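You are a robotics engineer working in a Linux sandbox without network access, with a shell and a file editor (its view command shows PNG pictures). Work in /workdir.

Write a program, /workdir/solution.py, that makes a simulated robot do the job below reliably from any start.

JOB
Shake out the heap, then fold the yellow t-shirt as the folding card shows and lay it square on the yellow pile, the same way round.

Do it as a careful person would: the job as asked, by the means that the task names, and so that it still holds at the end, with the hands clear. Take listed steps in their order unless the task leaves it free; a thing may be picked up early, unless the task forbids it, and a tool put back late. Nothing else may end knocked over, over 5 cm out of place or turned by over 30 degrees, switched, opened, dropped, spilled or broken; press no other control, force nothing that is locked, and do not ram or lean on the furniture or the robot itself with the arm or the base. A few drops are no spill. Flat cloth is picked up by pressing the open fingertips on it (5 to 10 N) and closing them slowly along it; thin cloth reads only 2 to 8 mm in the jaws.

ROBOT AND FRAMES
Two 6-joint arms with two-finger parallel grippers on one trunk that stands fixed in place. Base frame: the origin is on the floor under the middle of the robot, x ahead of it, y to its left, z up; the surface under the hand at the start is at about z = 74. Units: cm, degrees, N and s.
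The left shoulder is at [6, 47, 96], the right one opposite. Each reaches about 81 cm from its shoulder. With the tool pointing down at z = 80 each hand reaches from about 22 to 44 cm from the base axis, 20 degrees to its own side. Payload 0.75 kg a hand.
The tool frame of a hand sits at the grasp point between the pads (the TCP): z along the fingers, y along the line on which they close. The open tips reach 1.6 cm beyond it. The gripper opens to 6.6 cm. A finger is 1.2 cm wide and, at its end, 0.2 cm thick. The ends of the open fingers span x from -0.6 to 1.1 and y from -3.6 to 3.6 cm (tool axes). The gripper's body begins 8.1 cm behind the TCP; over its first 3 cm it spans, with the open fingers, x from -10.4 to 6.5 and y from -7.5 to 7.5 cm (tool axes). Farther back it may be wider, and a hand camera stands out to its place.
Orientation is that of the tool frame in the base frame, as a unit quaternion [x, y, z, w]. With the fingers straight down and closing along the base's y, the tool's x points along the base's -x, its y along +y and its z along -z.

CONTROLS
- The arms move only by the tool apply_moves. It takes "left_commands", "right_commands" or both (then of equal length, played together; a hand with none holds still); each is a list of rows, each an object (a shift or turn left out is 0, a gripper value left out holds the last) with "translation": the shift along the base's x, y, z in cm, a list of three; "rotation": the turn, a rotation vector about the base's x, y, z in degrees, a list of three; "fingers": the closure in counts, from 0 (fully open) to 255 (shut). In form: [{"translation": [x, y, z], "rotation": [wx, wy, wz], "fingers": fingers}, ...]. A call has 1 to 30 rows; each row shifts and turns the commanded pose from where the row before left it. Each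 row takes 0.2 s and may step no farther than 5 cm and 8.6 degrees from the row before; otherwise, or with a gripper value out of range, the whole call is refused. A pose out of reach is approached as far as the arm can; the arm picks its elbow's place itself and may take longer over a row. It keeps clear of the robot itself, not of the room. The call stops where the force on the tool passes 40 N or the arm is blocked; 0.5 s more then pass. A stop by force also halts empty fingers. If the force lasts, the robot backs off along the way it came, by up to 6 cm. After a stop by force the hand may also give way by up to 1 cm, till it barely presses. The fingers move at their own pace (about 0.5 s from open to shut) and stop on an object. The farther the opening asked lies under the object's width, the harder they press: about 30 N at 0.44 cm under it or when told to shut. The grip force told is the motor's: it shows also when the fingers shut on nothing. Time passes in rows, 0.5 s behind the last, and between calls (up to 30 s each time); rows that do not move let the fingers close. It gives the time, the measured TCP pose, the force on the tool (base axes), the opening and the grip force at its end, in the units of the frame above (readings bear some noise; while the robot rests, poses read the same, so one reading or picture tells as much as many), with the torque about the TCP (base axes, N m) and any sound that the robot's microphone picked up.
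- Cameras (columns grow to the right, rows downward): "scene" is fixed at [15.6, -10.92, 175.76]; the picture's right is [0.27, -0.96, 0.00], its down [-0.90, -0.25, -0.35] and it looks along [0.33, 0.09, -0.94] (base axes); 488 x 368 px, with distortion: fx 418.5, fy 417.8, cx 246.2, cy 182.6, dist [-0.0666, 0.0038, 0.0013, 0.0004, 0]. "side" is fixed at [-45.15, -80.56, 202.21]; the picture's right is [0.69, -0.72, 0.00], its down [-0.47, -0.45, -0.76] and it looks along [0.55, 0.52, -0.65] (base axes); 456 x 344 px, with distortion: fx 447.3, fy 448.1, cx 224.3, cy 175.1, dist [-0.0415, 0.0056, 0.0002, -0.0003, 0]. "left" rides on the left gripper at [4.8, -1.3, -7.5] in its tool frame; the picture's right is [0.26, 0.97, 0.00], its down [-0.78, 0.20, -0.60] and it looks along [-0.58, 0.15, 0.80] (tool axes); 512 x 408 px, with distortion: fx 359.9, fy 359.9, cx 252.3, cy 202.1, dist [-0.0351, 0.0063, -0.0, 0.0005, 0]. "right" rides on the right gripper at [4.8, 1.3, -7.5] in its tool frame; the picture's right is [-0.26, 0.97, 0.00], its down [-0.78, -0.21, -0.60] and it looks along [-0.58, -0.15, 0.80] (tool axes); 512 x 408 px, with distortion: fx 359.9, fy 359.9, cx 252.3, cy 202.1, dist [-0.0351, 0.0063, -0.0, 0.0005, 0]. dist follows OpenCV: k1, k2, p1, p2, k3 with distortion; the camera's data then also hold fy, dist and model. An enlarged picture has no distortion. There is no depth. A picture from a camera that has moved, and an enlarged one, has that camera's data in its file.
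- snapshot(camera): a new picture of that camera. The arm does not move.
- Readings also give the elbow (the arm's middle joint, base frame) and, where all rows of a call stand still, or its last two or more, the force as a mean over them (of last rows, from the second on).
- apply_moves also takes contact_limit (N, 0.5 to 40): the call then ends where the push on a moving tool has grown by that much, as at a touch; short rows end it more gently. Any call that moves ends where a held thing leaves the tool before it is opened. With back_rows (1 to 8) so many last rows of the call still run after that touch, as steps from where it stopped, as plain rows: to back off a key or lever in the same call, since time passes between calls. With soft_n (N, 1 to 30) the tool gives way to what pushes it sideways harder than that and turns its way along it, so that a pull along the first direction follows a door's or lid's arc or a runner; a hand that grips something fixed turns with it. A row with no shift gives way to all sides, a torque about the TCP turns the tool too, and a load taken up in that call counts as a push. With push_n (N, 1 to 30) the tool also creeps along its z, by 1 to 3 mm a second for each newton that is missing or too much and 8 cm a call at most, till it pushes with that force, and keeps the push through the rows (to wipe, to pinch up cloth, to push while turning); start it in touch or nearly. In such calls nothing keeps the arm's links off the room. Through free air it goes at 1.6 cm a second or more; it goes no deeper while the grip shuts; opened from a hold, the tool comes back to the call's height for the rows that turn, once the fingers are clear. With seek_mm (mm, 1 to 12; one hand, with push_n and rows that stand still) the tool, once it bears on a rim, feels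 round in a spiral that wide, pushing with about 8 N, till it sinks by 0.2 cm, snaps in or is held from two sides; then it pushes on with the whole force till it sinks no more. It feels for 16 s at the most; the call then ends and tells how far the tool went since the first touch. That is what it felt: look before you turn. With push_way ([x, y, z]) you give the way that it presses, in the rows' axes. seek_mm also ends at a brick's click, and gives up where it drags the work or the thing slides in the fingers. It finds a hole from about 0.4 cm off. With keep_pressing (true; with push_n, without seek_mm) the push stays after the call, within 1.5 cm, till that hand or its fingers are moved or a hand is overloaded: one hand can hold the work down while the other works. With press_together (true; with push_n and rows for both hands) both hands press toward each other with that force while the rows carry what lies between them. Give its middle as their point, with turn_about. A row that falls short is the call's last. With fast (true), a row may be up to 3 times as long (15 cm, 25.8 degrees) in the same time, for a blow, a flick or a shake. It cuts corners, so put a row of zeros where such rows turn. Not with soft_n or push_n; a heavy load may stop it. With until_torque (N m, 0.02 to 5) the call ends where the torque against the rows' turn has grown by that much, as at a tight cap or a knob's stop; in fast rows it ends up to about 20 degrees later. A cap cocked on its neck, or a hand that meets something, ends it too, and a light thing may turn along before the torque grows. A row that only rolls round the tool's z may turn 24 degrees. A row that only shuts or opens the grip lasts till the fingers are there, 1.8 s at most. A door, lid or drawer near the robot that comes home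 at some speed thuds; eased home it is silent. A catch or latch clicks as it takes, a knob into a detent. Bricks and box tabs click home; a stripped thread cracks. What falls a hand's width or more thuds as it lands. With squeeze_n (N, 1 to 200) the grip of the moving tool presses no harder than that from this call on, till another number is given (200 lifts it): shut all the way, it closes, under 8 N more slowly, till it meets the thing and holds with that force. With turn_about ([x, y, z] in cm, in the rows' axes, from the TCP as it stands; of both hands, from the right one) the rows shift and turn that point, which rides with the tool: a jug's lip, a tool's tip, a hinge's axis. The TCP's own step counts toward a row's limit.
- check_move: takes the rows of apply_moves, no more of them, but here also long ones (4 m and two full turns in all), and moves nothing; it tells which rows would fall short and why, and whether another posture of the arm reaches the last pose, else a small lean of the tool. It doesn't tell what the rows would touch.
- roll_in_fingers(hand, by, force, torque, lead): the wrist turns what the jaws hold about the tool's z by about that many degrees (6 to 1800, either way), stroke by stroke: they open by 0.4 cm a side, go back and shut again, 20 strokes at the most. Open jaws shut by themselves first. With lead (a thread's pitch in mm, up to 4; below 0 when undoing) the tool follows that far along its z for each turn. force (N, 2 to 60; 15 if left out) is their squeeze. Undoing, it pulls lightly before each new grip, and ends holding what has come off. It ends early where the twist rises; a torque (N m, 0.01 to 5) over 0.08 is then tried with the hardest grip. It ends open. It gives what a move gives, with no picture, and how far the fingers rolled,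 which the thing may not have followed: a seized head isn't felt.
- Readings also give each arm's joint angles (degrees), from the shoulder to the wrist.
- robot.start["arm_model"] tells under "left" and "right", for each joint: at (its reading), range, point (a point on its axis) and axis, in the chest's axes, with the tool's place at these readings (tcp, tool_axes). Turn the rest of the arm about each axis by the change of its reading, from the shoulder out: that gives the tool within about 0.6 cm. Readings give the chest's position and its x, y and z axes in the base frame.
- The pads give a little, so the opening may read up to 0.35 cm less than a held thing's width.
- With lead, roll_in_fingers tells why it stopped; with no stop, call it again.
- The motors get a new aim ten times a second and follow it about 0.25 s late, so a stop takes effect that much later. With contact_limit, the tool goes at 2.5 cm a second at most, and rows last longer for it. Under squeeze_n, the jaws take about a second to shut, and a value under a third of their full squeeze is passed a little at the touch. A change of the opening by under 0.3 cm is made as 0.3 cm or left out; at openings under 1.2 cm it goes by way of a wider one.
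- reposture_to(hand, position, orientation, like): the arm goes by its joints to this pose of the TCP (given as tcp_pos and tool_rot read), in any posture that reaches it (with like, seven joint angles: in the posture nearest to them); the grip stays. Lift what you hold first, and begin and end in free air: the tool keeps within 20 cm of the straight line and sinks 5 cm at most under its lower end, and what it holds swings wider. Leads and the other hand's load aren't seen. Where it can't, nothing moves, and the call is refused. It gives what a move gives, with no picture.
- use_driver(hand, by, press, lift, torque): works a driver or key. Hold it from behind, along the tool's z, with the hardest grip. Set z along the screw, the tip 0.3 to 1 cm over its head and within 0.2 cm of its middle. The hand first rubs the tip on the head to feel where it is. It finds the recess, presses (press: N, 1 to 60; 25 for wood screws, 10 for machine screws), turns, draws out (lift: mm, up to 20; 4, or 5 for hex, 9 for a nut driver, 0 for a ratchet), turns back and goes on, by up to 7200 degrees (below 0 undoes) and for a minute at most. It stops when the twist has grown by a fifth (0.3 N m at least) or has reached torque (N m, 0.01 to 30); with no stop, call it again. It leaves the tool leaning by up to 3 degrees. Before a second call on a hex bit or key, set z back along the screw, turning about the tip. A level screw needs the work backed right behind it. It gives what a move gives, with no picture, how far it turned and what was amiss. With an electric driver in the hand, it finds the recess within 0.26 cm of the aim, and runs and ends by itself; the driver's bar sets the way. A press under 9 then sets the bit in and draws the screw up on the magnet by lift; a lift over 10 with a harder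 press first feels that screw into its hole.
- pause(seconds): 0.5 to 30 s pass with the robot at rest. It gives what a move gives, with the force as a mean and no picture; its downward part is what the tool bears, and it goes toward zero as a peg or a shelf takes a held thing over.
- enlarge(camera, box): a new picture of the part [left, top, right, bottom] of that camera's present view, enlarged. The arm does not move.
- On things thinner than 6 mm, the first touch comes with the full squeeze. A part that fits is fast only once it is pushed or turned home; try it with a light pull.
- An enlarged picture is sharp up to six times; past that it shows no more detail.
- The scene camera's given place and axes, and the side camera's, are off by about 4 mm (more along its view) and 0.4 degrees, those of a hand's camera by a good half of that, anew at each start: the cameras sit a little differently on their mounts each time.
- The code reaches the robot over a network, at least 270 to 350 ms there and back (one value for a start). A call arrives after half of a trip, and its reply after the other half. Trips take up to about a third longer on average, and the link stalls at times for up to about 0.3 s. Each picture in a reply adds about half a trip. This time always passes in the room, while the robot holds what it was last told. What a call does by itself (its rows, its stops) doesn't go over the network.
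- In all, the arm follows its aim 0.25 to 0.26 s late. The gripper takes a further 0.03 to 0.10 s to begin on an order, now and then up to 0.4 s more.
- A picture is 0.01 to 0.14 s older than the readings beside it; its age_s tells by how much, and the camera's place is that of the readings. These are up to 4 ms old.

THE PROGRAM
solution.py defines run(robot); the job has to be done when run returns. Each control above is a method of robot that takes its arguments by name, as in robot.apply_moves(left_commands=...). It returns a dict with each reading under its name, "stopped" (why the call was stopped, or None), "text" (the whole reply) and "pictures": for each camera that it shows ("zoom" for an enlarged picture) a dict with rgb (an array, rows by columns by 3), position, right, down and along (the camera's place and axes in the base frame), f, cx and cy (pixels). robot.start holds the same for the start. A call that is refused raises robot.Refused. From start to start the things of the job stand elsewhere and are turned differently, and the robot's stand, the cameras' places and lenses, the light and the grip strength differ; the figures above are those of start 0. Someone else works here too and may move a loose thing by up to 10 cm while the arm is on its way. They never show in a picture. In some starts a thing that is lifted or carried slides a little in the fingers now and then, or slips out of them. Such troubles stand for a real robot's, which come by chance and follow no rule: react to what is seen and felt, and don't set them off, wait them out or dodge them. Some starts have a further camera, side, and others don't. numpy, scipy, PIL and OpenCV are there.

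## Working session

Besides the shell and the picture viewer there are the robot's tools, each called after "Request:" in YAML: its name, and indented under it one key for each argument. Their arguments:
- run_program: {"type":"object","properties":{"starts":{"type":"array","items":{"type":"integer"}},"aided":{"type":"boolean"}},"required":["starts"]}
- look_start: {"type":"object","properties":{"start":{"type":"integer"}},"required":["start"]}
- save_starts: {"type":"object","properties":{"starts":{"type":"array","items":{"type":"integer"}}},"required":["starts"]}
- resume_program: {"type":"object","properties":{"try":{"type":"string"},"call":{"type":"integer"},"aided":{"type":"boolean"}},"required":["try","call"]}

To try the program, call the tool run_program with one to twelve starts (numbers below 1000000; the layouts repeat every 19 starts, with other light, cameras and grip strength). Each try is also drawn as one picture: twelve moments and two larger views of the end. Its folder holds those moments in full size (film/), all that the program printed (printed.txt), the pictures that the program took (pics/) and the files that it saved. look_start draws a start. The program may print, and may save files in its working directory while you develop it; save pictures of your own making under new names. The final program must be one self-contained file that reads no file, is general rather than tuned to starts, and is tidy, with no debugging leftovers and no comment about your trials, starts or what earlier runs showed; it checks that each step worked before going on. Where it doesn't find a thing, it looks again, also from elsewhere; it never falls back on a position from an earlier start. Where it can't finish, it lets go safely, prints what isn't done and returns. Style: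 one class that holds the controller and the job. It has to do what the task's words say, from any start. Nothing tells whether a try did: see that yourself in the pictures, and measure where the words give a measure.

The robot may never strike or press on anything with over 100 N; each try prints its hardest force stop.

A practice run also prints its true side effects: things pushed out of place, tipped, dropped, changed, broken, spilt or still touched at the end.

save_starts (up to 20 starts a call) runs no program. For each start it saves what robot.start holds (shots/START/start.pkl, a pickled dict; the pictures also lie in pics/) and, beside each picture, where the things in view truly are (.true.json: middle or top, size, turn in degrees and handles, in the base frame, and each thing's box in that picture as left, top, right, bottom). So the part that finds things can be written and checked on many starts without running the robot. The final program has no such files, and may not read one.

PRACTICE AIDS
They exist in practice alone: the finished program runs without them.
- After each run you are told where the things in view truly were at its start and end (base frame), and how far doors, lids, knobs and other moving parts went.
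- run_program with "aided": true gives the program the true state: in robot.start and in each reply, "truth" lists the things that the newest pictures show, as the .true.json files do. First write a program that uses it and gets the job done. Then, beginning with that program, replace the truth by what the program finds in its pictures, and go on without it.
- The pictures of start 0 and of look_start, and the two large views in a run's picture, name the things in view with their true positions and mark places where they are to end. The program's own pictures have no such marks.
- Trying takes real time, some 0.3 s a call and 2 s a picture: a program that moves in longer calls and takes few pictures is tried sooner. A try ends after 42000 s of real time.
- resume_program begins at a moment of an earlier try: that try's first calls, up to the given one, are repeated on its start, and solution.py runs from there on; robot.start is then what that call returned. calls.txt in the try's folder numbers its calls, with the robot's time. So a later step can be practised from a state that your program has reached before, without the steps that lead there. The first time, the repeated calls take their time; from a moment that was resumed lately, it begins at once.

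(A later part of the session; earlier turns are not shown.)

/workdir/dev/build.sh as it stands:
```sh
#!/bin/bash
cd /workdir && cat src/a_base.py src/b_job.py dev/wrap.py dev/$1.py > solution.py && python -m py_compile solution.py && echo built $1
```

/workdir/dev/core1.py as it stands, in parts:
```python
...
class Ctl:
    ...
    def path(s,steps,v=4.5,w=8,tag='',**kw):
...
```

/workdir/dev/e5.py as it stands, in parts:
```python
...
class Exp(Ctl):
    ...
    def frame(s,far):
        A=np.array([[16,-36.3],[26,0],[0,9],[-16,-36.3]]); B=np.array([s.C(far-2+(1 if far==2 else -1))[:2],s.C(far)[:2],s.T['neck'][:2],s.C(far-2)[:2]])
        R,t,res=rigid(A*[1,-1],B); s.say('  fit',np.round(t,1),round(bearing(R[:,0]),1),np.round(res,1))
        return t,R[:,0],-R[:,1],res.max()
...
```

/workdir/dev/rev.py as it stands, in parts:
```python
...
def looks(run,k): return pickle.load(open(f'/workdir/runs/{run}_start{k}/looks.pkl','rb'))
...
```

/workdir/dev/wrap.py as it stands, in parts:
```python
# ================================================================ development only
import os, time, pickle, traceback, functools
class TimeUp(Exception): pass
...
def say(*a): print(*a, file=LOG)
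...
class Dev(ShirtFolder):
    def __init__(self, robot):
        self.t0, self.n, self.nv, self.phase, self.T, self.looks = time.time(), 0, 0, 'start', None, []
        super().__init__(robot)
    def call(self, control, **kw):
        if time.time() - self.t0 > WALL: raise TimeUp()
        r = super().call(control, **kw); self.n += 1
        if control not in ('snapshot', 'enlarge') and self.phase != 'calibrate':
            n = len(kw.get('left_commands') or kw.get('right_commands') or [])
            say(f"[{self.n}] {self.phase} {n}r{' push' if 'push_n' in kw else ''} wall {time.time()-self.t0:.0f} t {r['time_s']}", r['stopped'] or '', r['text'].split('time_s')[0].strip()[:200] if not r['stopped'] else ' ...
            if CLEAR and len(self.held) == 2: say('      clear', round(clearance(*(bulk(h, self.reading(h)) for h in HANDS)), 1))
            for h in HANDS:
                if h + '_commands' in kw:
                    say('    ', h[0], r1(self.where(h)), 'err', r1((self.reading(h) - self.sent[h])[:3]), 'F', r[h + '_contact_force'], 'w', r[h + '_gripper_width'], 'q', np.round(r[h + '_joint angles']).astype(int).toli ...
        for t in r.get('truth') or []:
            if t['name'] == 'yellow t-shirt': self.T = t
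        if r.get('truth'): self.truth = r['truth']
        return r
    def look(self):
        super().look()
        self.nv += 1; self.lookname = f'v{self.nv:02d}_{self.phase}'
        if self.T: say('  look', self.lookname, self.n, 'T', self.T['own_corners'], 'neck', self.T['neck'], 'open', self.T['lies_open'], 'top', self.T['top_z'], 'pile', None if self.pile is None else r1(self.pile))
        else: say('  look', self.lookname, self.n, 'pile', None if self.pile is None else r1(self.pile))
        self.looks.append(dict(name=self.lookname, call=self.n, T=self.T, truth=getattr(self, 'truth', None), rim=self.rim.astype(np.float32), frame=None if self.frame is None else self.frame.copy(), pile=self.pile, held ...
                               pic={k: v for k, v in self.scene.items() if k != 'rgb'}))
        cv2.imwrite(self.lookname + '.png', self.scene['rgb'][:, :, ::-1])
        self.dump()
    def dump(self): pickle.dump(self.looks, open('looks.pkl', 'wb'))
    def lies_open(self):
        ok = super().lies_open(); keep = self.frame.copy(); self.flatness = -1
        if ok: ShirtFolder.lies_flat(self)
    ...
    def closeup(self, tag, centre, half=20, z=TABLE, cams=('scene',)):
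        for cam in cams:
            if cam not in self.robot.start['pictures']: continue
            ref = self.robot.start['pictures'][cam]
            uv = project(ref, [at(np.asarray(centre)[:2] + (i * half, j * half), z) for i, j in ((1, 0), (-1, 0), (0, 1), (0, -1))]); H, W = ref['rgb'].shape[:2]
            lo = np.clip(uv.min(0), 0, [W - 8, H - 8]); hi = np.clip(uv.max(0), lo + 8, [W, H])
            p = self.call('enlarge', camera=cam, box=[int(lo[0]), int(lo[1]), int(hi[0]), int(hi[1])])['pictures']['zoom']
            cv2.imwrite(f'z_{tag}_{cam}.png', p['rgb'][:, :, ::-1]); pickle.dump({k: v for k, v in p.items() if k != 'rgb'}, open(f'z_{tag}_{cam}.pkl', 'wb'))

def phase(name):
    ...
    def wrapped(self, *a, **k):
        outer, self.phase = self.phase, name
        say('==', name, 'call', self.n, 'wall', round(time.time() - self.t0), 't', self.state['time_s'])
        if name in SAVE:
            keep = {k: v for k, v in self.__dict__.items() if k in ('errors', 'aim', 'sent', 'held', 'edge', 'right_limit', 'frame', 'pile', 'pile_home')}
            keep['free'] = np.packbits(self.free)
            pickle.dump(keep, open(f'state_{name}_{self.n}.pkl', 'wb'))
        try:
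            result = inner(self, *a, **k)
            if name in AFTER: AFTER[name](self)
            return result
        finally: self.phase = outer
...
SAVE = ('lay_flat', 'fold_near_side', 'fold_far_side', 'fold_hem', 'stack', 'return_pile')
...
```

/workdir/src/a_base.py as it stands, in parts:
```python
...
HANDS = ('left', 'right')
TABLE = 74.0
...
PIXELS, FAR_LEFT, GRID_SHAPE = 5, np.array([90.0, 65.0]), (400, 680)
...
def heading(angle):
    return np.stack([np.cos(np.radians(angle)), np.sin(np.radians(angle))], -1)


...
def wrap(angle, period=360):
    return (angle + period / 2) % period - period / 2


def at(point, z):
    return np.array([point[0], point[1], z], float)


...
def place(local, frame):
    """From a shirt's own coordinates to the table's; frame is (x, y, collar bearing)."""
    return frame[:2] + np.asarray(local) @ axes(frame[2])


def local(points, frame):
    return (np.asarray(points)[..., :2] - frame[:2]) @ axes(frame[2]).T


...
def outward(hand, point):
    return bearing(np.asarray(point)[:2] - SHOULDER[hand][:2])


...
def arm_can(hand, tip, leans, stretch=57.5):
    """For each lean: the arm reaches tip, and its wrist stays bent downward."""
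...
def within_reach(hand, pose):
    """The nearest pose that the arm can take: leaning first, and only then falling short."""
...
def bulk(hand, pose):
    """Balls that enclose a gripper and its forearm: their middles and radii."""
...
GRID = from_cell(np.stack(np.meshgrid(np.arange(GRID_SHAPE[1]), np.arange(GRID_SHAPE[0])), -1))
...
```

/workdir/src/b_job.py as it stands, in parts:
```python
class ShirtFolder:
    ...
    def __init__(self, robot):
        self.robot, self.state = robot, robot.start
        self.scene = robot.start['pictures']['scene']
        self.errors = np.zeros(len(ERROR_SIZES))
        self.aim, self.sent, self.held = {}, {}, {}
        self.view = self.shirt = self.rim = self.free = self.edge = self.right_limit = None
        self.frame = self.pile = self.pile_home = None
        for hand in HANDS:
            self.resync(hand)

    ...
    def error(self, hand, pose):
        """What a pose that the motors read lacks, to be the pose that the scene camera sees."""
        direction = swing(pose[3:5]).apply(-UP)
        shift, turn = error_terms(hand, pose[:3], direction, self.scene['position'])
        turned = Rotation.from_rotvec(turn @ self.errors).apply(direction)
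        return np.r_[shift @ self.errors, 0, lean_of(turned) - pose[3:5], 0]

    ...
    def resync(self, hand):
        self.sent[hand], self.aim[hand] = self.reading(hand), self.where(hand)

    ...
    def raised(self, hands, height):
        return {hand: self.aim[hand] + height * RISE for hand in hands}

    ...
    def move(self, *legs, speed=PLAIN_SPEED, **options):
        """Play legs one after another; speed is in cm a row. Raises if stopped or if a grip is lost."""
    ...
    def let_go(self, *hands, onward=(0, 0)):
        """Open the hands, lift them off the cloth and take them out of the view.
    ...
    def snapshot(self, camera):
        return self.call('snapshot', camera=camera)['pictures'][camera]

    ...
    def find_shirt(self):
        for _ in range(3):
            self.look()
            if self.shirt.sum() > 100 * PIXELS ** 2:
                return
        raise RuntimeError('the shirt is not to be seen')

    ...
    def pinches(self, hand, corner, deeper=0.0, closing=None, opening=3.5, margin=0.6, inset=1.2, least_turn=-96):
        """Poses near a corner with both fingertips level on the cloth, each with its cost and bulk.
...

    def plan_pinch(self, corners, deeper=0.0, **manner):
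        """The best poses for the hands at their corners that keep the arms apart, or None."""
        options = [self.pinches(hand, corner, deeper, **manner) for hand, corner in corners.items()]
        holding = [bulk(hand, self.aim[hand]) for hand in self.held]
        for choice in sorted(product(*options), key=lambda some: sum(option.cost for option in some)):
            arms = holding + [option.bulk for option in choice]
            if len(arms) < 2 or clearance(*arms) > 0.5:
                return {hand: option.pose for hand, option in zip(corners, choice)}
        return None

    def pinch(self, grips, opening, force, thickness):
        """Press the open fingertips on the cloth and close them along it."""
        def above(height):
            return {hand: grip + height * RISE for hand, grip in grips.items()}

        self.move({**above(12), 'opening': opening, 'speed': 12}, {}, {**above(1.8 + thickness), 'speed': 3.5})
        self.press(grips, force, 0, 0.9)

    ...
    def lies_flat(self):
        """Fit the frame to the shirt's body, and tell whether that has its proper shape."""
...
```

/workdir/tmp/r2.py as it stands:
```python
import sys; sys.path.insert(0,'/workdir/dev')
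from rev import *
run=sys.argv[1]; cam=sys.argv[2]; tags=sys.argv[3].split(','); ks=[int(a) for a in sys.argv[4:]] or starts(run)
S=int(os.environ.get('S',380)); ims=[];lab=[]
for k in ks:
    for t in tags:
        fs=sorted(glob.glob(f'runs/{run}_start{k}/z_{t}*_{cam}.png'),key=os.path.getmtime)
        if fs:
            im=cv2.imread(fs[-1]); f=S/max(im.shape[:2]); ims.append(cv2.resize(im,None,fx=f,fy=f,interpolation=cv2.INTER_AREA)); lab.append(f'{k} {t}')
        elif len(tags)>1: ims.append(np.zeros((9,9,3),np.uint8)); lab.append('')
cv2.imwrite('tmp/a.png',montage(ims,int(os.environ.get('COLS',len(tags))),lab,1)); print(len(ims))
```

View /workdir/tmp/a.png

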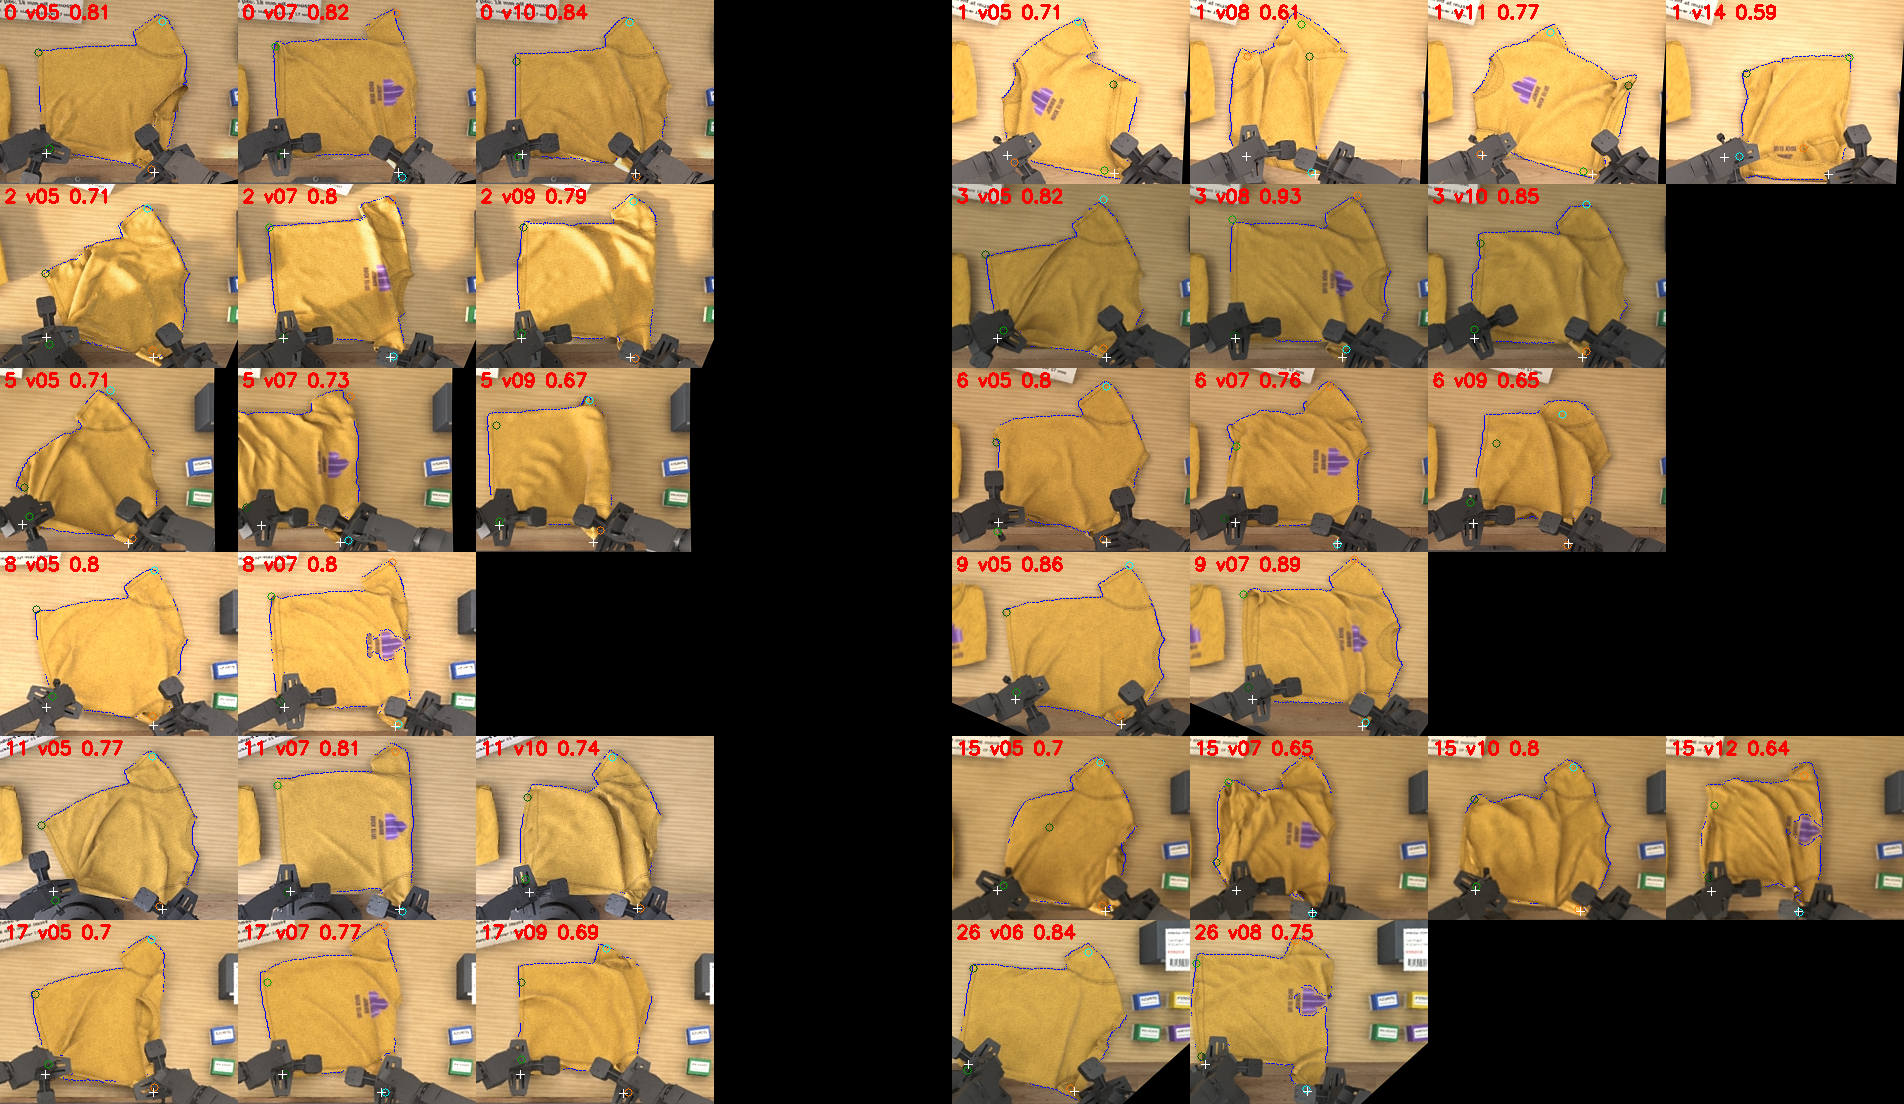

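```bash
cd /workdir && ls runs/013_start*/z_hang_side.png; S=470 python tmp/r2.py 013 side far,hem,hang,stack 0 3 8; grep -h "^  T {" runs/013_start0/log.txt | cut -c1-400
```

```text
runs/013_start0/z_hang_side.png
runs/013_start15/z_hang_side.png
runs/013_start3/z_hang_side.png
runs/013_start8/z_hang_side.png
12
  T {'name': 'yellow t-shirt', 'centre': [39.1, 19.4, 78.7], 'corners': [[25.2, 13.0, 78.5], [51.9, 4.8, 77.2], [53.2, 33.7, 74.1], [29.6, 33.0, 76.5]], 'top_z': 83.3, 'own_corners': [[43.0, 29.8, 74.4], [35.0, 10.9, 78.4], [46.9, 12.3, 78.6], [52.1, 29.4, 74.1]], 'lies_open': 0.39, 'neck': [52.6, 10.8, 74.5]}
  T {'name': 'yellow t-shirt', 'centre': [37.2, 24.0, 78.6], 'corners': [[23.3, 17.7, 81.0], [49.7, 9.2, 77.2], [52.1, 37.9, 74.1], [28.0, 37.7, 76.3]], 'top_z': 83.2, 'own_corners': [[41.4, 33.8, 74.4], [33.0, 15.6, 78.4], [44.8, 16.8, 78.6], [51.0, 33.4, 74.1]], 'lies_open': 0.39, 'neck': [50.0, 15.4, 74.3]}
```

View /workdir/tmp/a.png

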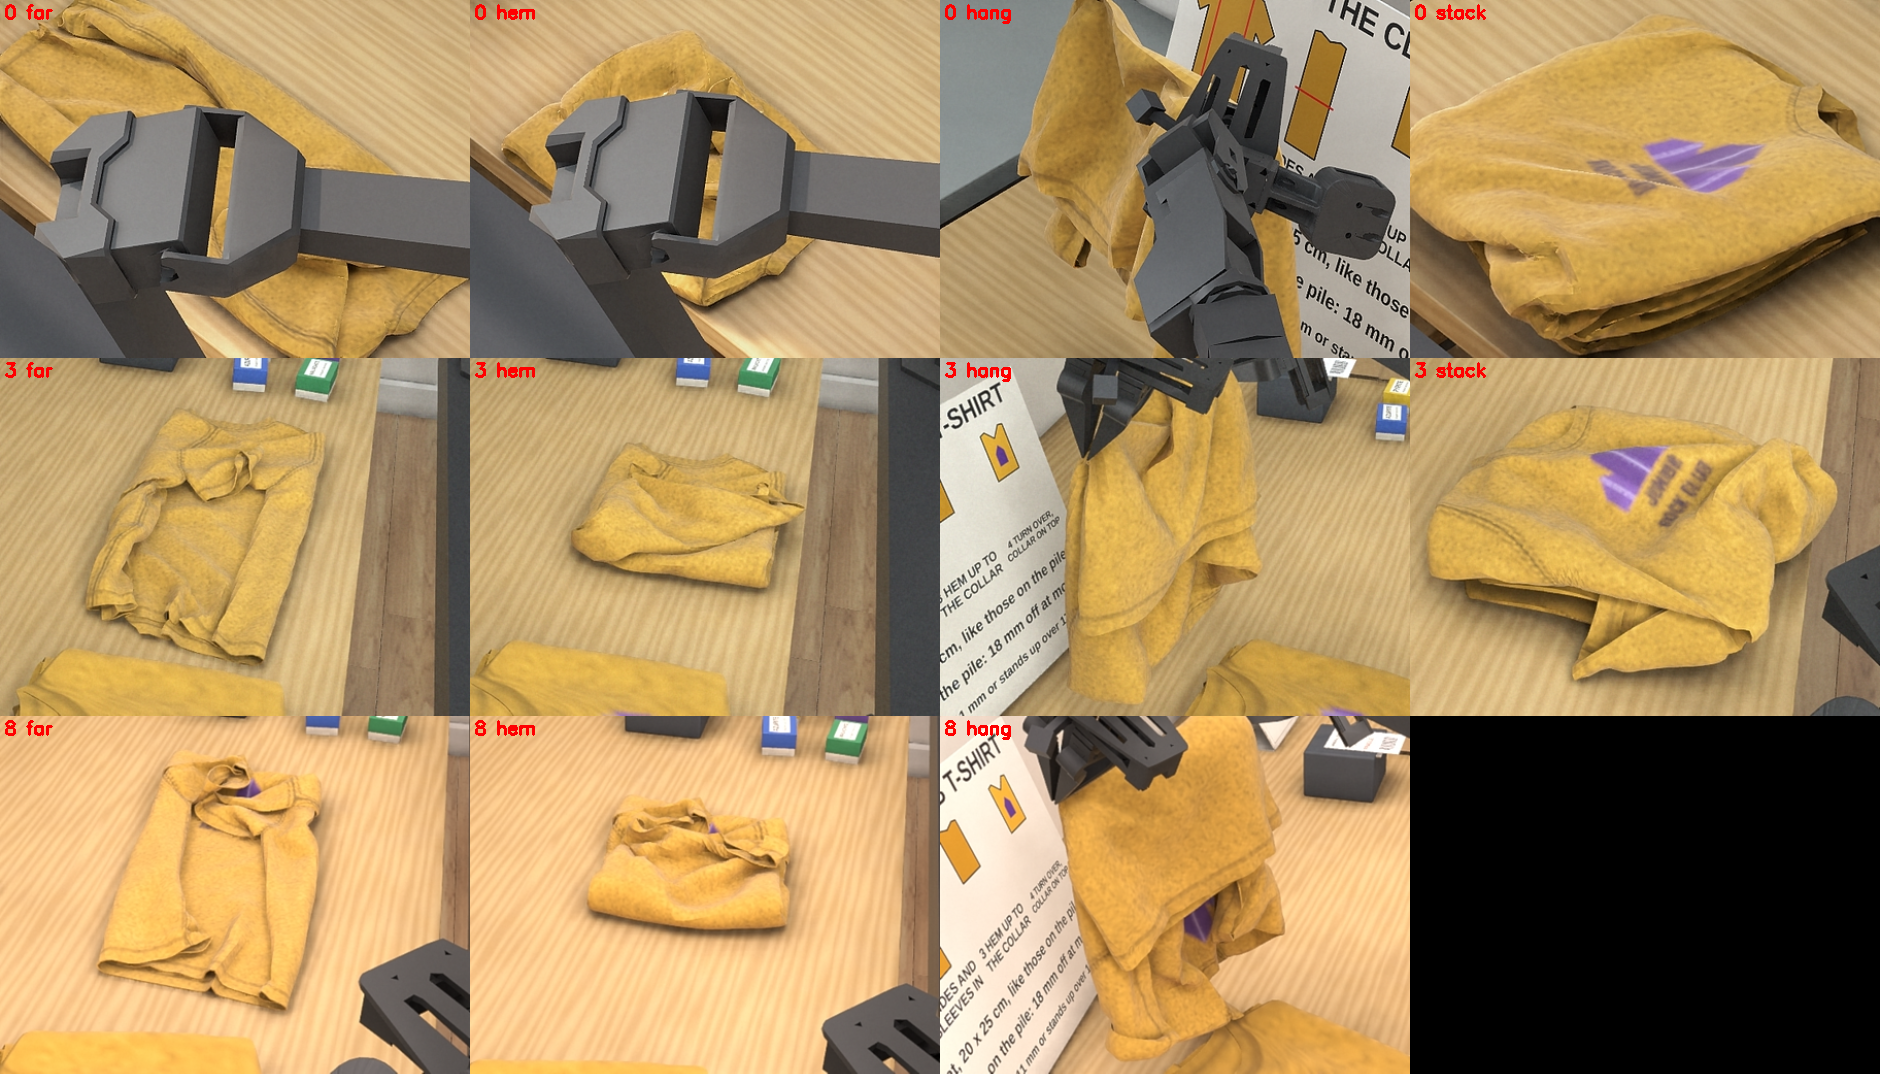

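```bash
cd /workdir && cat > dev/pinches.py <<'E'
import re,sys,glob
run=sys.argv[1]
for d in sorted(glob.glob(f'/workdir/runs/{run}_start*'),key=lambda p:int(p.split('start')[-1])):
    L=open(d+'/log.txt').read().split('\n'); out=[]
    for i,l in enumerate(L):
        m=re.match(r'\[(\d+)\] (\w+) \d+r push',l)
        if m:
            ws=[(x.split()[0],float(re.search(r' w ([\d.]+)',x).group(1)),float(re.search(r'F \[.*?, .*?, (.*?)\]',x).group(1))) for x in L[i+1:i+3] if re.match(r'\s+[lr] \[',x)]
            if all(w<2 for _,w,_ in ws): out.append(m.group(2).replace('fold_','').replace('lay_face_down','lay').replace('take_loose_corner','c').replace('start','s')[:5]+':'+'/'.join(f'{h}{w}' for h,w,f in ws))
    print(d.split('start')[-1],' '.join(out))
E
python dev/pinches.py 013; S=380 COLS=5 python tmp/r2.py 013 scene near,far 0 3 5 6 11 | tail -1
```

```text
0 c:r0.44 s:l0.48 s:r0.3 lay:l0.22/r0.26 lay:l0.14/r0.3 lay:l0.34 far_s:l0.2/r0.52 hem:l0.42/r0.46 stack:l0.28/r0.36
1 c:r0.4 s:l0.33 s:r0.32 lay:l0.0/r0.27 lay:l0.33 s:l0.43 s:r0.29 s:l0.26 s:r0.26 lay:l0.0/r0.0 lay:l0.09/r0.27 lay:l0.29 far_s:l0.38/r0.23
2 c:r0.62 s:l0.53 s:r0.31 lay:l0.22/r0.31 lay:l0.2/r0.25 far_s:l0.25/r0.31 hem:l0.5/r0.0 hem:r0.2
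3 c:r0.44 s:l0.48 s:r0.31 lay:l0.17/r0.0 lay:r0.31 lay:l0.2/r0.31 far_s:l0.2/r0.31 hem:l0.2/r0.2 stack:l0.31/r0.71
5 c:r0.64 s:l0.6 s:r0.4 lay:l0.32/r0.24 lay:l0.32/r0.16 far_s:l0.2/r0.24 hem:l0.36/r0.28 stack:l0.28/r0.24
6 c:r0.68 s:l0.54 s:r0.34 lay:l0.2/r0.31 lay:l0.2/r0.2 far_s:l0.17/r0.34 hem:l0.31/r0.27
8 c:r0.74 s:l0.43 s:r0.41 lay:l0.2/r0.23 far_s:l0.2/r0.34 hem:l0.81/r0.38 stack:l0.25/r0.45
9 c:r0.53 s:l0.55 s:r0.29 lay:l0.24/r0.31 lay:l0.0/r0.19 lay:l0.0 lay:l0.0 lay:l0.0
11 c:r0.65 s:l0.37 s:r0.54 lay:l0.2/r0.31 lay:l0.0/r0.24 lay:l0.24 far_s:l0.17/r0.27 hem:l0.48/r0.31 stack:l0.0/r0.68
15 c:r0.61 s:l0.29 s:r0.29 lay:l0.68/r0.22 s:l0.32 s:r0.43 lay:l0.32/r0.4 far_s:l0.22/r0.29 hem:l0.25/r0.29 stack:l0.43
17 c:r0.5 s:l0.36 s:r0.54 lay:l0.25/r0.22 lay:l0.22/r0.18 far_s:l0.18/r0.32
26 c:l0.69 c:r0.76 s:l0.35 s:r0.32 lay:l0.21/r0.21 far_s:l0.23/r0.23
10
```

View /workdir/tmp/a.png

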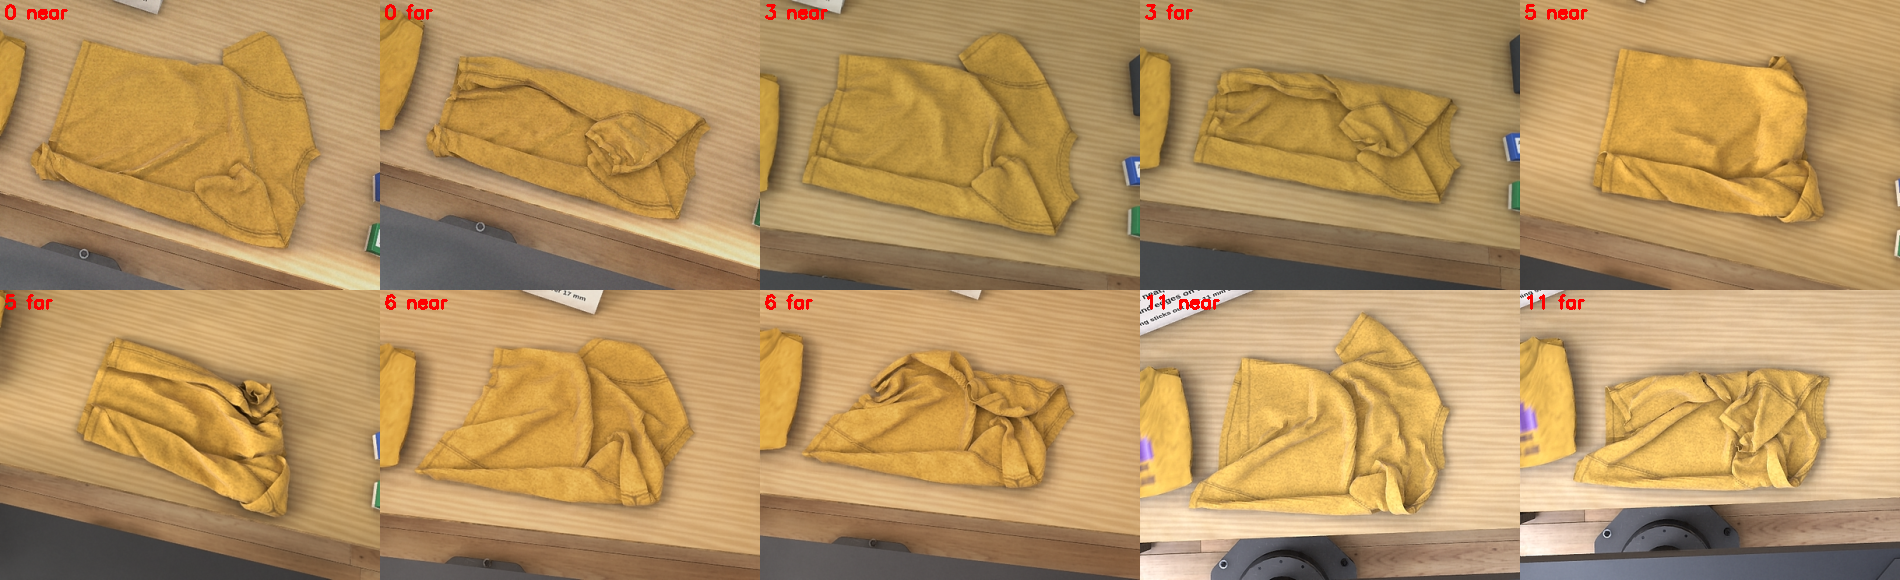

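```bash
cd /workdir && sed -n '48,52p;84,90p' runs/013_start3/calls.txt | cut -c1-140; cat > solution.py <<'E'
import time
def run(robot):
    print('begin', time.strftime('%H:%M:%S'), robot.start['time_s'], list(robot.start['pictures']))
    for _ in range(10):
        robot.snapshot(camera='scene')
    print('end', time.strftime('%H:%M:%S'))
E
```

```text
48 58.3 s apply_moves
49 58.7 s enlarge
50 61.2 s apply_moves
51 61.6 s snapshot
52 65.2 s apply_moves
84 169.2 s apply_moves
85 169.5 s snapshot
86 172.0 s apply_moves
87 174.6 s apply_moves
88 174.9 s snapshot
89 178.7 s apply_moves
90 180.9 s apply_moves
```

Request:
resume_program:
  try: "013_start3"
  call: 51

```text
start 3: the program ran to its end; ended at 67 s after 10 calls; force stops 0; side effects: none; picture: runs/014_start3/film.png
truly, at the start (base frame, cm): yellow t-shirt middle [44.9, -8.4, 77.5], its own corners (two of the hem, then the upper outer ends) [[47.4, -14.4, 74.1], [42.6, -9.3, 74.1], [45.9, 2.2, 74.1], [48.7, -5.9, 74.1]], the middle of its top edge [47.1, -6.7, 81.6], 17% lying open; folded yellow t-shirt middle [40.7, 22.7, 77.1], turned -85.0 degrees; folded yellow t-shirt middle [41.9, 23.5, 75.0], turned -87.0 degrees
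truly, at the end (base frame, cm): yellow t-shirt middle [44.9, -8.4, 77.5], its own corners (two of the hem, then the upper outer ends) [[47.4, -14.4, 74.1], [42.6, -9.3, 74.1], [45.9, 2.2, 74.1], [48.7, -5.9, 74.1]], the middle of its top edge [47.1, -6.7, 81.6], 17% lying open; amethyst box middle [33.5, -62.8, 75.7], turned -85.0 degrees; malachite box middle [33.5, -52.6, 75.7], turned -96.0 degrees; brown carton left bottom flap middle [35.0, -78.5, 74.8], turned to 0.0 degrees (shut 90.0, open 0.0); pyrite box middle [42.7, -62.8, 75.7], turned -93.0 degrees; brown carton front bottom flap middle [34.6, -82.0, 74.2], turned to 0.0 degrees (shut 90.0, open 0.0); azurite box middle [42.7, -52.6, 75.7], turned -83.0 degrees; brown carton left wall middle [43.0, -78.5, 74.8], turned to 2.0 degrees (shut 90.0, open 0.0); brown carton middle [43.0, -82.0, 74.2], turned -90.0 degrees
truly, parts that move: brown carton left bottom flap turns from 90 (shut) to 0 (open) degrees: 0 at the start, 0 to 0 on the way, 0 at the end; brown carton front bottom flap turns from 90 (shut) to 0 (open) degrees: 0 at the start, 0 to 0 on the way, 0 at the end; brown carton left wall turns from 90 (shut) to 0 (open) degrees: 2 at the start, 2 to 2 on the way, 2 at the end
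begin 13:39:31 61.6 ['scene']
end 13:39:39
```

Request:
resume_program:
  try: "013_start9"
  call: 49

```text
start 9: the program ran to its end; ended at 63 s after 10 calls; force stops 0; side effects: none; picture: runs/015_start9/film.png
truly, at the start (base frame, cm): yellow t-shirt middle [48.5, -10.9, 77.5], its own corners (two of the hem, then the upper outer ends) [[50.7, -17.1, 74.1], [46.2, -11.8, 74.1], [50.0, -0.4, 74.1], [52.5, -8.7, 74.1]], the middle of its top edge [50.7, -9.4, 81.6], 17% lying open; folded yellow t-shirt middle [50.2, 18.7, 77.1], turned -83.0 degrees; folded yellow t-shirt middle [51.4, 19.7, 75.0], turned -86.0 degrees; malachite box middle [38.5, -57.6, 75.7], turned -96.0 degrees; azurite box middle [47.7, -57.6, 75.7], turned -83.0 degrees
truly, at the end (base frame, cm): yellow t-shirt middle [48.5, -10.9, 77.5], its own corners (two of the hem, then the upper outer ends) [[50.7, -17.1, 74.1], [46.2, -11.8, 74.1], [50.0, -0.4, 74.1], [52.5, -8.7, 74.1]], the middle of its top edge [50.7, -9.4, 81.6], 17% lying open; amethyst box middle [38.5, -67.8, 75.7], turned -85.0 degrees; malachite box middle [38.5, -57.6, 75.7], turned -96.0 degrees; pyrite box middle [47.7, -67.8, 75.7], turned -93.0 degrees; brown carton left bottom flap middle [40.0, -83.5, 74.8], turned to 0.0 degrees (shut 90.0, open 0.0); azurite box middle [47.7, -57.6, 75.7], turned -83.0 degrees; brown carton front bottom flap middle [39.6, -87.0, 74.2], turned to 0.0 degrees (shut 90.0, open 0.0)
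truly, parts that move: brown carton left bottom flap turns from 90 (shut) to 0 (open) degrees: 0 at the start, 0 to 0 on the way, 0 at the end; brown carton front bottom flap turns from 90 (shut) to 0 (open) degrees: 0 at the start, 0 to 0 on the way, 0 at the end
begin 13:40:53 58.6 ['scene']
end 13:41:00
```

```bash
ls /workdir/runs | tail -3
```

```text
013_start9
014_start3
015_start9
```

```bash
cd /workdir && tail -3 runs/014_start3/calls.txt; wc -l runs/014_start3/calls.txt; cat > solution.py <<'E'
import time
def run(robot):
    print('begin', time.strftime('%H:%M:%S'), robot.start['time_s'], list(robot.start['pictures']))
    robot.snapshot(camera='scene')
E
```

```text
59 65.3 s snapshot
60 65.8 s snapshot
61 66.3 s snapshot
61 runs/014_start3/calls.txt
```

Request:
resume_program:
  try: "014_start3"
  call: 55

```text
start 3: the program ran to its end; ended at 64 s after 1 calls; force stops 0; side effects: none; picture: runs/016_start3/film.png
truly, at the start (base frame, cm): yellow t-shirt middle [44.9, -8.4, 77.5], its own corners (two of the hem, then the upper outer ends) [[47.4, -14.4, 74.1], [42.6, -9.3, 74.1], [45.9, 2.2, 74.1], [48.7, -5.9, 74.1]], the middle of its top edge [47.1, -6.7, 81.6], 17% lying open; folded yellow t-shirt middle [40.7, 22.7, 77.1], turned -85.0 degrees; folded yellow t-shirt middle [41.9, 23.5, 75.0], turned -87.0 degrees
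truly, at the end (base frame, cm): yellow t-shirt middle [44.9, -8.4, 77.5], its own corners (two of the hem, then the upper outer ends) [[47.4, -14.4, 74.1], [42.6, -9.3, 74.1], [45.9, 2.2, 74.1], [48.7, -5.9, 74.1]], the middle of its top edge [47.1, -6.7, 81.6], 17% lying open; amethyst box middle [33.5, -62.8, 75.7], turned -85.0 degrees; malachite box middle [33.5, -52.6, 75.7], turned -96.0 degrees; brown carton left bottom flap middle [35.0, -78.5, 74.8], turned to 0.0 degrees (shut 90.0, open 0.0); pyrite box middle [42.7, -62.8, 75.7], turned -93.0 degrees; brown carton front bottom flap middle [34.6, -82.0, 74.2], turned to 0.0 degrees (shut 90.0, open 0.0); azurite box middle [42.7, -52.6, 75.7], turned -83.0 degrees; brown carton left wall middle [43.0, -78.5, 74.8], turned to 2.0 degrees (shut 90.0, open 0.0); brown carton middle [43.0, -82.0, 74.2], turned -90.0 degrees
truly, parts that move: brown carton left bottom flap turns from 90 (shut) to 0 (open) degrees: 0 at the start, 0 to 0 on the way, 0 at the end; brown carton front bottom flap turns from 90 (shut) to 0 (open) degrees: 0 at the start, 0 to 0 on the way, 0 at the end; brown carton left wall turns from 90 (shut) to 0 (open) degrees: 2 at the start, 2 to 2 on the way, 2 at the end
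begin 13:41:31 63.5 ['scene']
```

```bash
cd /workdir && cp src/b_job.py dev/b_job_v2.py && cat dev/build.sh && python - <<'E'
s=open('dev/wrap.py').read()
s=s.replace("""        if r.get('truth'): self.truth = r['truth']
        return r""","""        if r.get('truth'): self.truth = r['truth']
        self.keep()
        return r
    KEEP = ('errors', 'aim', 'sent', 'held', 'edge', 'right_limit', 'frame', 'pile', 'pile_home', 'cams', 'T', 'memo')
    def keep(self):
        self.states[self.n] = copy.deepcopy({k: getattr(self, k, None) for k in self.KEEP})
        if self.free is not None: self.states['free'] = np.packbits(self.free)
        pickle.dump(self.states, open('states.pkl', 'wb'))
    def load(self, folder, n):
        all_ = pickle.load(open(f'/workdir/runs/{folder}/states.pkl', 'rb'))
        self.__dict__.update(all_[n]); self.n = n; self.free = np.unpackbits(all_['free']).reshape(GRID_SHAPE) > 0
        self.scene = dict(self.cams['scene'], rgb=np.zeros(self.cams['scene']['shape'], np.uint8))
    def hand_pic(self, tag, hand):
        cv2.imwrite(f'z_{tag}_{hand}.png', self.snapshot(hand)['rgb'][:, :, ::-1])""")
s=s.replace("""        super().__init__(robot)
""","""        self.states, self.memo = {}, {}
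        self.cams = {c: dict({k: v for k, v in p.items() if k != 'rgb'}, shape=p['rgb'].shape) for c, p in robot.start['pictures'].items() if c in ('scene', 'side')}
        robot.start['pictures'].setdefault('scene', dict(position=[15, -11, 176]))
        super().__init__(robot)
""")
s=s.replace("""            if cam not in self.robot.start['pictures']: continue
            ref = self.robot.start['pictures'][cam]""","""            if cam not in self.cams: continue
            ref = self.cams[cam]""").replace("H, W = ref['rgb'].shape[:2]","H, W = ref['shape'][:2]")
s=s.replace("import os, time,","import copy, os, time,")
s=s.replace("""        if name in SAVE:
            keep = {k: v for k, v in self.__dict__.items() if k in ('errors', 'aim', 'sent', 'held', 'edge', 'right_limit', 'frame', 'pile', 'pile_home')}
            keep['free'] = np.packbits(self.free)
            pickle.dump(keep, open(f'state_{name}_{self.n}.pkl', 'wb'))
""","")
s=s.replace("        self.dump()\n    def dump","        self.dump(); self.keep()\n    def dump")
open('dev/wrap.py','w').write(s)

# a states file for the first checkpoint
import pickle,numpy as np
k=pickle.load(open('runs/013_start3/state_lay_flat_90.pkl','rb'))
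st=pickle.load(open('shots/3/start.pkl','rb'))
cams={c:dict({a:b for a,b in p.items() if a!='rgb'},shape=p['rgb'].shape) for c,p in st['pictures'].items() if c in('scene','side')}
free=k.pop('free'); k.update(held={},cams=cams,memo={})
pickle.dump({88:k,'free':free},open('runs/013_start3/states.pkl','wb'))
print(k['frame'],k['edge'],k['right_limit'],cams['side']['position'])
E
grep -n "look v09" runs/013_start3/log.txt | cut -c1-200; cat dev/mock2.py | head -70
```

```text
#!/bin/bash
cd /workdir && cat src/a_base.py src/b_job.py dev/wrap.py dev/$1.py > solution.py && python -m py_compile solution.py && echo built $1
[ 40.         -29.08576699 -90.        ] 24.0 -48.8 [ 28.86  84.09 141.97]
106:  look v09_lay_face_down 88 T [[61.6, 5.6, 74.2], [27.8, 5.8, 74.6], [22.0, -27.8, 66.9], [68.8, -31.0, 74.1]] neck [41.9, -40.1, 74.2] open 0.93 top 76.0 pile [39.6, 23.0, 1.5]
"""Dry run with drawn cloth: catches plain errors in the motion code."""
import sys,os,pickle,numpy as np,cv2
sys.path.insert(0,'/workdir/dev'); from mock import Mock; from geo import load_pic
k=int(sys.argv[1]); d=f'/workdir/tmp/mock/start{k}'; os.makedirs(d,exist_ok=True); os.chdir(d)
sys.path.insert(0,'/workdir'); import solution as S
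class M(Mock):
    def __init__(s,k):
        super().__init__(k); s.base=load_pic(f'/workdir/runs/008_start{k}/pics/002_scene.png'); s.r['text']=''; s.r['stopped']=None
    def snapshot(s,camera): return {'pictures':{camera:s.base if camera=='scene' else s.start['pictures'][camera]},'stopped':None,'text':''}
m=M(k)
def fill(poly):
    im=np.zeros(S.GRID_SHAPE,np.uint8); cv2.fillPoly(im,[S.to_cell(poly).round().astype(np.int32)],1); return im>0
look0=S.ShirtFolder.look; st={'far':0,'hem':0}
def look(f):
    keep=f.pile; look0(f); ph=f.phase; poly=None
    if keep is not None: f.pile=keep
    if ph=='hang_and_trail':
        r=f.where('right')[:2]; poly=r+np.array([(5,0),(8,30),(0,48),(-8,30),(-5,0)])
    elif ph=='hang_and_drape':
        l=f.where('left')[:2]; poly=l+np.array([(0,0),(30,-14),(8,-48),(0,-48)])
    elif ph=='lay_face_down': poly=S.place(S.OUTLINE,f.frame); f.view.purple[:]=False
    elif ph=='fold_near_side': poly=S.place(np.maximum(S.OUTLINE,(-10.1,-99)),f.frame)
    elif ph=='fold_far_side': poly=S.place(np.clip(S.OUTLINE,(-10.1,-99),(10.1,99)),f.frame)
    elif ph=='fold_hem':
        if f.held and f.aim['left'][2]>84: poly=S.place(np.clip(S.OUTLINE,(-10.1,-20),(10.1,99))-(0,18),f.frame)
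        else: poly=S.place(np.clip(S.OUTLINE,(-10.1,-12),(10.1,99)),f.frame)
    elif ph=='slide_pile' and getattr(f,'lastpush',None): f.pile=S.after_push(f.pile,*f.lastpush); f.lastpush=None; f.shirt,f.rim=st['shirt']
    if poly is not None: f.shirt=fill(poly); f.rim=S.GRID[S.border(f.shirt)]; st['shirt']=f.shirt,f.rim
S.ShirtFolder.look=look
p0=S.ShirtFolder.pusher
def pusher(f,*a):
    p=p0(f,*a)
    if p: f.lastpush=a[:3]
    return p
S.ShirtFolder.pusher=pusher
S.run(m)
```

```bash
cd /workdir && python - <<'E'
s=open('src/b_job.py').read()
s=s.replace('''    def plan_pinch(self, corners, deeper=0.0, **manner):
        """The best poses for the hands at their corners that keep the arms apart, or None."""
        options = [self.pinches(hand, corner, deeper, **manner) for hand, corner in corners.items()]
        holding''','''    def aimed_pinches(self, hand, spot, outer, tilt=0, leeway=30, turns=(-110, 110), lean=0):
        """Poses at a spot that close along the bearing outer, with the finger on that side lower by tilt."""
        tip = at(spot, TABLE)
        error, leans = self.error(hand, within_reach(hand, np.r_[tip, 0, 0, 0]))[:3], np.arange(-24, 51, 2.0)
        for turn in np.arange(turns[0], turns[1] + 1, 3.0):
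            twist = outward(hand, spot) + turn
            askew = wrap(twist + 90 - outer, 180)
            vectors = leans[:, None] * heading(twist) - tilt * heading(outer + askew)
            cost = 0.02 * abs(leans - lean) + 0.001 * abs(turn) + 0.04 * abs(askew)
            cost[~arm_can(hand, tip - error, vectors, 58.2)] = np.inf
            if abs(askew) <= leeway and np.isfinite(cost).any():
                pose = np.r_[tip, vectors[cost.argmin()], twist]
                yield SimpleNamespace(cost=cost.min(), pose=pose, bulk=bulk(hand, pose))

    def plan_pinch(self, corners, deeper=0.0, **manner):
        return self.choose({hand: self.pinches(hand, corner, deeper, **manner) for hand, corner in corners.items()})

    def choose(self, corners):
        """The best of the hands' poses that keep the arms apart, or None."""
        options = list(corners.values())
        holding''')
open('src/b_job.py','w').write(s)
E
cat > dev/e1.py <<'E'

WALL = 2500
SOFT = ('did not fold', 'slipped')
def variant(start): return {}
def hem_at(d, u):
    own = local(GRID[d.shirt], d.frame); return own[abs(own[:, 0] - u) < 0.5, 1].min()
def trial(d, tag, specs, opening, force):
    d.find_shirt()
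    grips = d.choose({h: d.aimed_pinches(h, place((u, hem_at(d, u) + inset), d.frame), d.frame[2] + 180, tilt) for h, (u, inset, tilt) in specs.items()})
    d.pinch(grips, opening, force, 0.3)
    for h in grips: d.hand_pic(tag + 'a', h)
    d.move(d.raised(grips, 7), speed=3)
    p = np.mean([g[:2] for g in grips.values()], 0); d.closeup(tag, p, 16, TABLE + 4, ('side',))
    say('  widths', tag, [d.state[h + '_gripper_width'] for h in grips])
    d.move({h: g + np.r_[0, 1.5, 1.2, 0, 0, 0] for h, g in grips.items()}); d.let_go(*grips)
def main(d):
    d.load('013_start3', 88)
    for h in HANDS: d.resync(h)
    d.find_shirt(); d.lies_flat(); say('  frame', d.frame, d.flatness)
    trial(d, 't1', {'left': (-10, 1.8, 0), 'right': (5, 1.8, 8)}, 5.0, 7)
    trial(d, 't2', {'left': (-4, 1.2, 12), 'right': (11, 2.6, 0)}, 4.0, 12)
    d.find_shirt(); d.closeup('end', (42, 0), 22, TABLE, ('side',))
E
dev/build.sh e1 && cat dev/mock.py | head -40 && cat > dev/mock3.py <<'E'
"""Dry run of a resumed step: python dev/mock3.py FOLDER PICTURE"""
import sys,os,pickle,numpy as np,cv2
sys.path.insert(0,'/workdir/dev'); from mock import Mock
folder,name=sys.argv[1:3]; k=int(folder.split('start')[-1]); d=f'/workdir/tmp/mock/start{k}'; os.makedirs(d,exist_ok=True); os.chdir(d)
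sys.path.insert(0,'/workdir'); import solution as S
L=[l for l in pickle.load(open(f'/workdir/runs/{folder}/looks.pkl','rb')) if l['name'].startswith(name)][0]
base=dict(L['pic'],rgb=cv2.imread(f"/workdir/runs/{folder}/{L['name']}.png")[:,:,::-1].copy())
class M(Mock):
    def __init__(s,k): super().__init__(k); s.r['text']=''; s.r['stopped']=None
    def snapshot(s,camera): return {'pictures':{camera:base if camera=='scene' else s.start['pictures'][camera]},'stopped':None,'text':''}
S.run(M(k))
E
python dev/mock3.py 013_start3 v09 && grep -vE '^\[|^     ' tmp/mock/start3/log.txt | cut -c1-220
```

```text
built e1
"""Kinematics-free stand-in for the robot, to catch plain errors before a real run."""
import pickle,sys,os,json,numpy as np,copy
from scipy.spatial.transform import Rotation as Rot
class Mock:
    class Refused(Exception): pass
    def __init__(s,start):
        s.start=pickle.load(open(f'/workdir/shots/{start}/start.pkl','rb'))
        s.start['truth']=json.load(open(f'/workdir/shots/{start}/pics/000_scene.true.json'))['things']
        s.r={k:copy.deepcopy(v) for k,v in s.start.items() if k!='pictures'}; s.r['pictures']={}
    def apply_moves(s,left_commands=None,right_commands=None,fast=False,**kw):
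        if left_commands and right_commands: assert len(left_commands)==len(right_commands)
        s.r=dict(s.r)
        for h,rows in(('left',left_commands),('right',right_commands)):
            if not rows: continue
            assert 1<=len(rows)<=30
            for row in rows:
                t=np.array(row.get('translation',[0,0,0])); w=np.array(row.get('rotation',[0,0,0]))
                assert np.linalg.norm(t)<=(15 if fast else 5) and np.linalg.norm(w)<=(25.8 if fast else 8.6),row
                s.r[h+'_tcp_pos']=np.round(s.r[h+'_tcp_pos']+t,3).tolist()
                s.r[h+'_tool_rot']=(Rot.from_rotvec(w,degrees=True)*Rot.from_quat(s.r[h+'_tool_rot'])).as_quat().tolist()
                if 'fingers' in row: assert 0<=row['fingers']<=255; s.r[h+'_gripper_width']=max(.3,6.6*(1-row['fingers']/255))
        s.r['time_s']=round(s.r['time_s']+.2*len(left_commands or right_commands)+.9,1)
        return s.r
    def snapshot(s,camera): return {'pictures':{camera:s.start['pictures'][camera]},'stopped':None,'text':''}
    def enlarge(s,camera,box): return {'pictures':{'zoom':s.start['pictures'][camera]},'stopped':None,'text':''}
    def pause(s,seconds): return s.r
if __name__=='__main__':
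    d='/workdir/tmp/mock/start'+sys.argv[1]; os.makedirs(d,exist_ok=True); os.chdir(d)
    sys.path.insert(0,'/workdir'); import solution
    solution.run(Mock(int(sys.argv[1])))
variant {}
  look v01_start 89 pile [39.6, 23.0, 1.5]
  frame [ 42.7061717  -28.47131256 -93.11194355] 0.9425
  look v02_start 90 pile [39.6, 23.0, 1.5]
!! Traceback (most recent call last):
  File "/workdir/solution.py", line 1223, in run
    try: main(d)
  File "/workdir/solution.py", line 1247, in main
    trial(d, 't1', {'left': (-10, 1.8, 0), 'right': (5, 1.8, 8)}, 5.0, 7)
    ~~~~~^^^^^^^^^^^^^^^^^^^^^^^^^^^^^^^^^^^^^^^^^^^^^^^^^^^^^^^^^^^^^^^^
  File "/workdir/solution.py", line 1237, in trial
    d.pinch(grips, opening, force, 0.3)
    ~~~~~~~^^^^^^^^^^^^^^^^^^^^^^^^^^^^
  File "/workdir/solution.py", line 1184, in pinch
    say('  pinch', {h: r1(g) for h, g in grips.items()}, opening); self.looks[-1]['grips'] += [(g, opening) for g in grips.values()]; self.dump()
AttributeError: 'NoneType' object has no attribute 'items'

== end call 90 wall 0 t 0.0
```

```bash
cd /workdir && sed -i "s/'left': (-10, 1.8, 0), 'right': (5, 1.8, 8)/'left': (-12.5, 1.8, 8), 'right': (5, 1.8, 0)/; s/'left': (-4, 1.2, 12), 'right': (11, 2.6, 0)/'left': (-7, 1.2, 14), 'right': (10.5, 2.6, 0)/" dev/e1.py && dev/build.sh e1 && python dev/mock3.py 013_start3 v09 && grep -vE '^\[|^     ' tmp/mock/start3/log.txt | cut -c1-220
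```

```text
built e1
variant {}
  look v01_start 89 pile [39.6, 23.0, 1.5]
  frame [ 42.7061717  -28.47131256 -93.11194355] 0.9425
  look v02_start 90 pile [39.6, 23.0, 1.5]
!! Traceback (most recent call last):
  File "/workdir/solution.py", line 1223, in run
    try: main(d)
  File "/workdir/solution.py", line 1247, in main
    trial(d, 't1', {'left': (-12.5, 1.8, 8), 'right': (5, 1.8, 0)}, 5.0, 7)
    ~~~~~^^^^^^^^^^^^^^^^^^^^^^^^^^^^^^^^^^^^^^^^^^^^^^^^^^^^^^^^^^^^^^^^^^
  File "/workdir/solution.py", line 1237, in trial
    d.pinch(grips, opening, force, 0.3)
    ~~~~~~~^^^^^^^^^^^^^^^^^^^^^^^^^^^^
  File "/workdir/solution.py", line 1184, in pinch
    say('  pinch', {h: r1(g) for h, g in grips.items()}, opening); self.looks[-1]['grips'] += [(g, opening) for g in grips.values()]; self.dump()
AttributeError: 'NoneType' object has no attribute 'items'

== end call 90 wall 0 t 0.0
```

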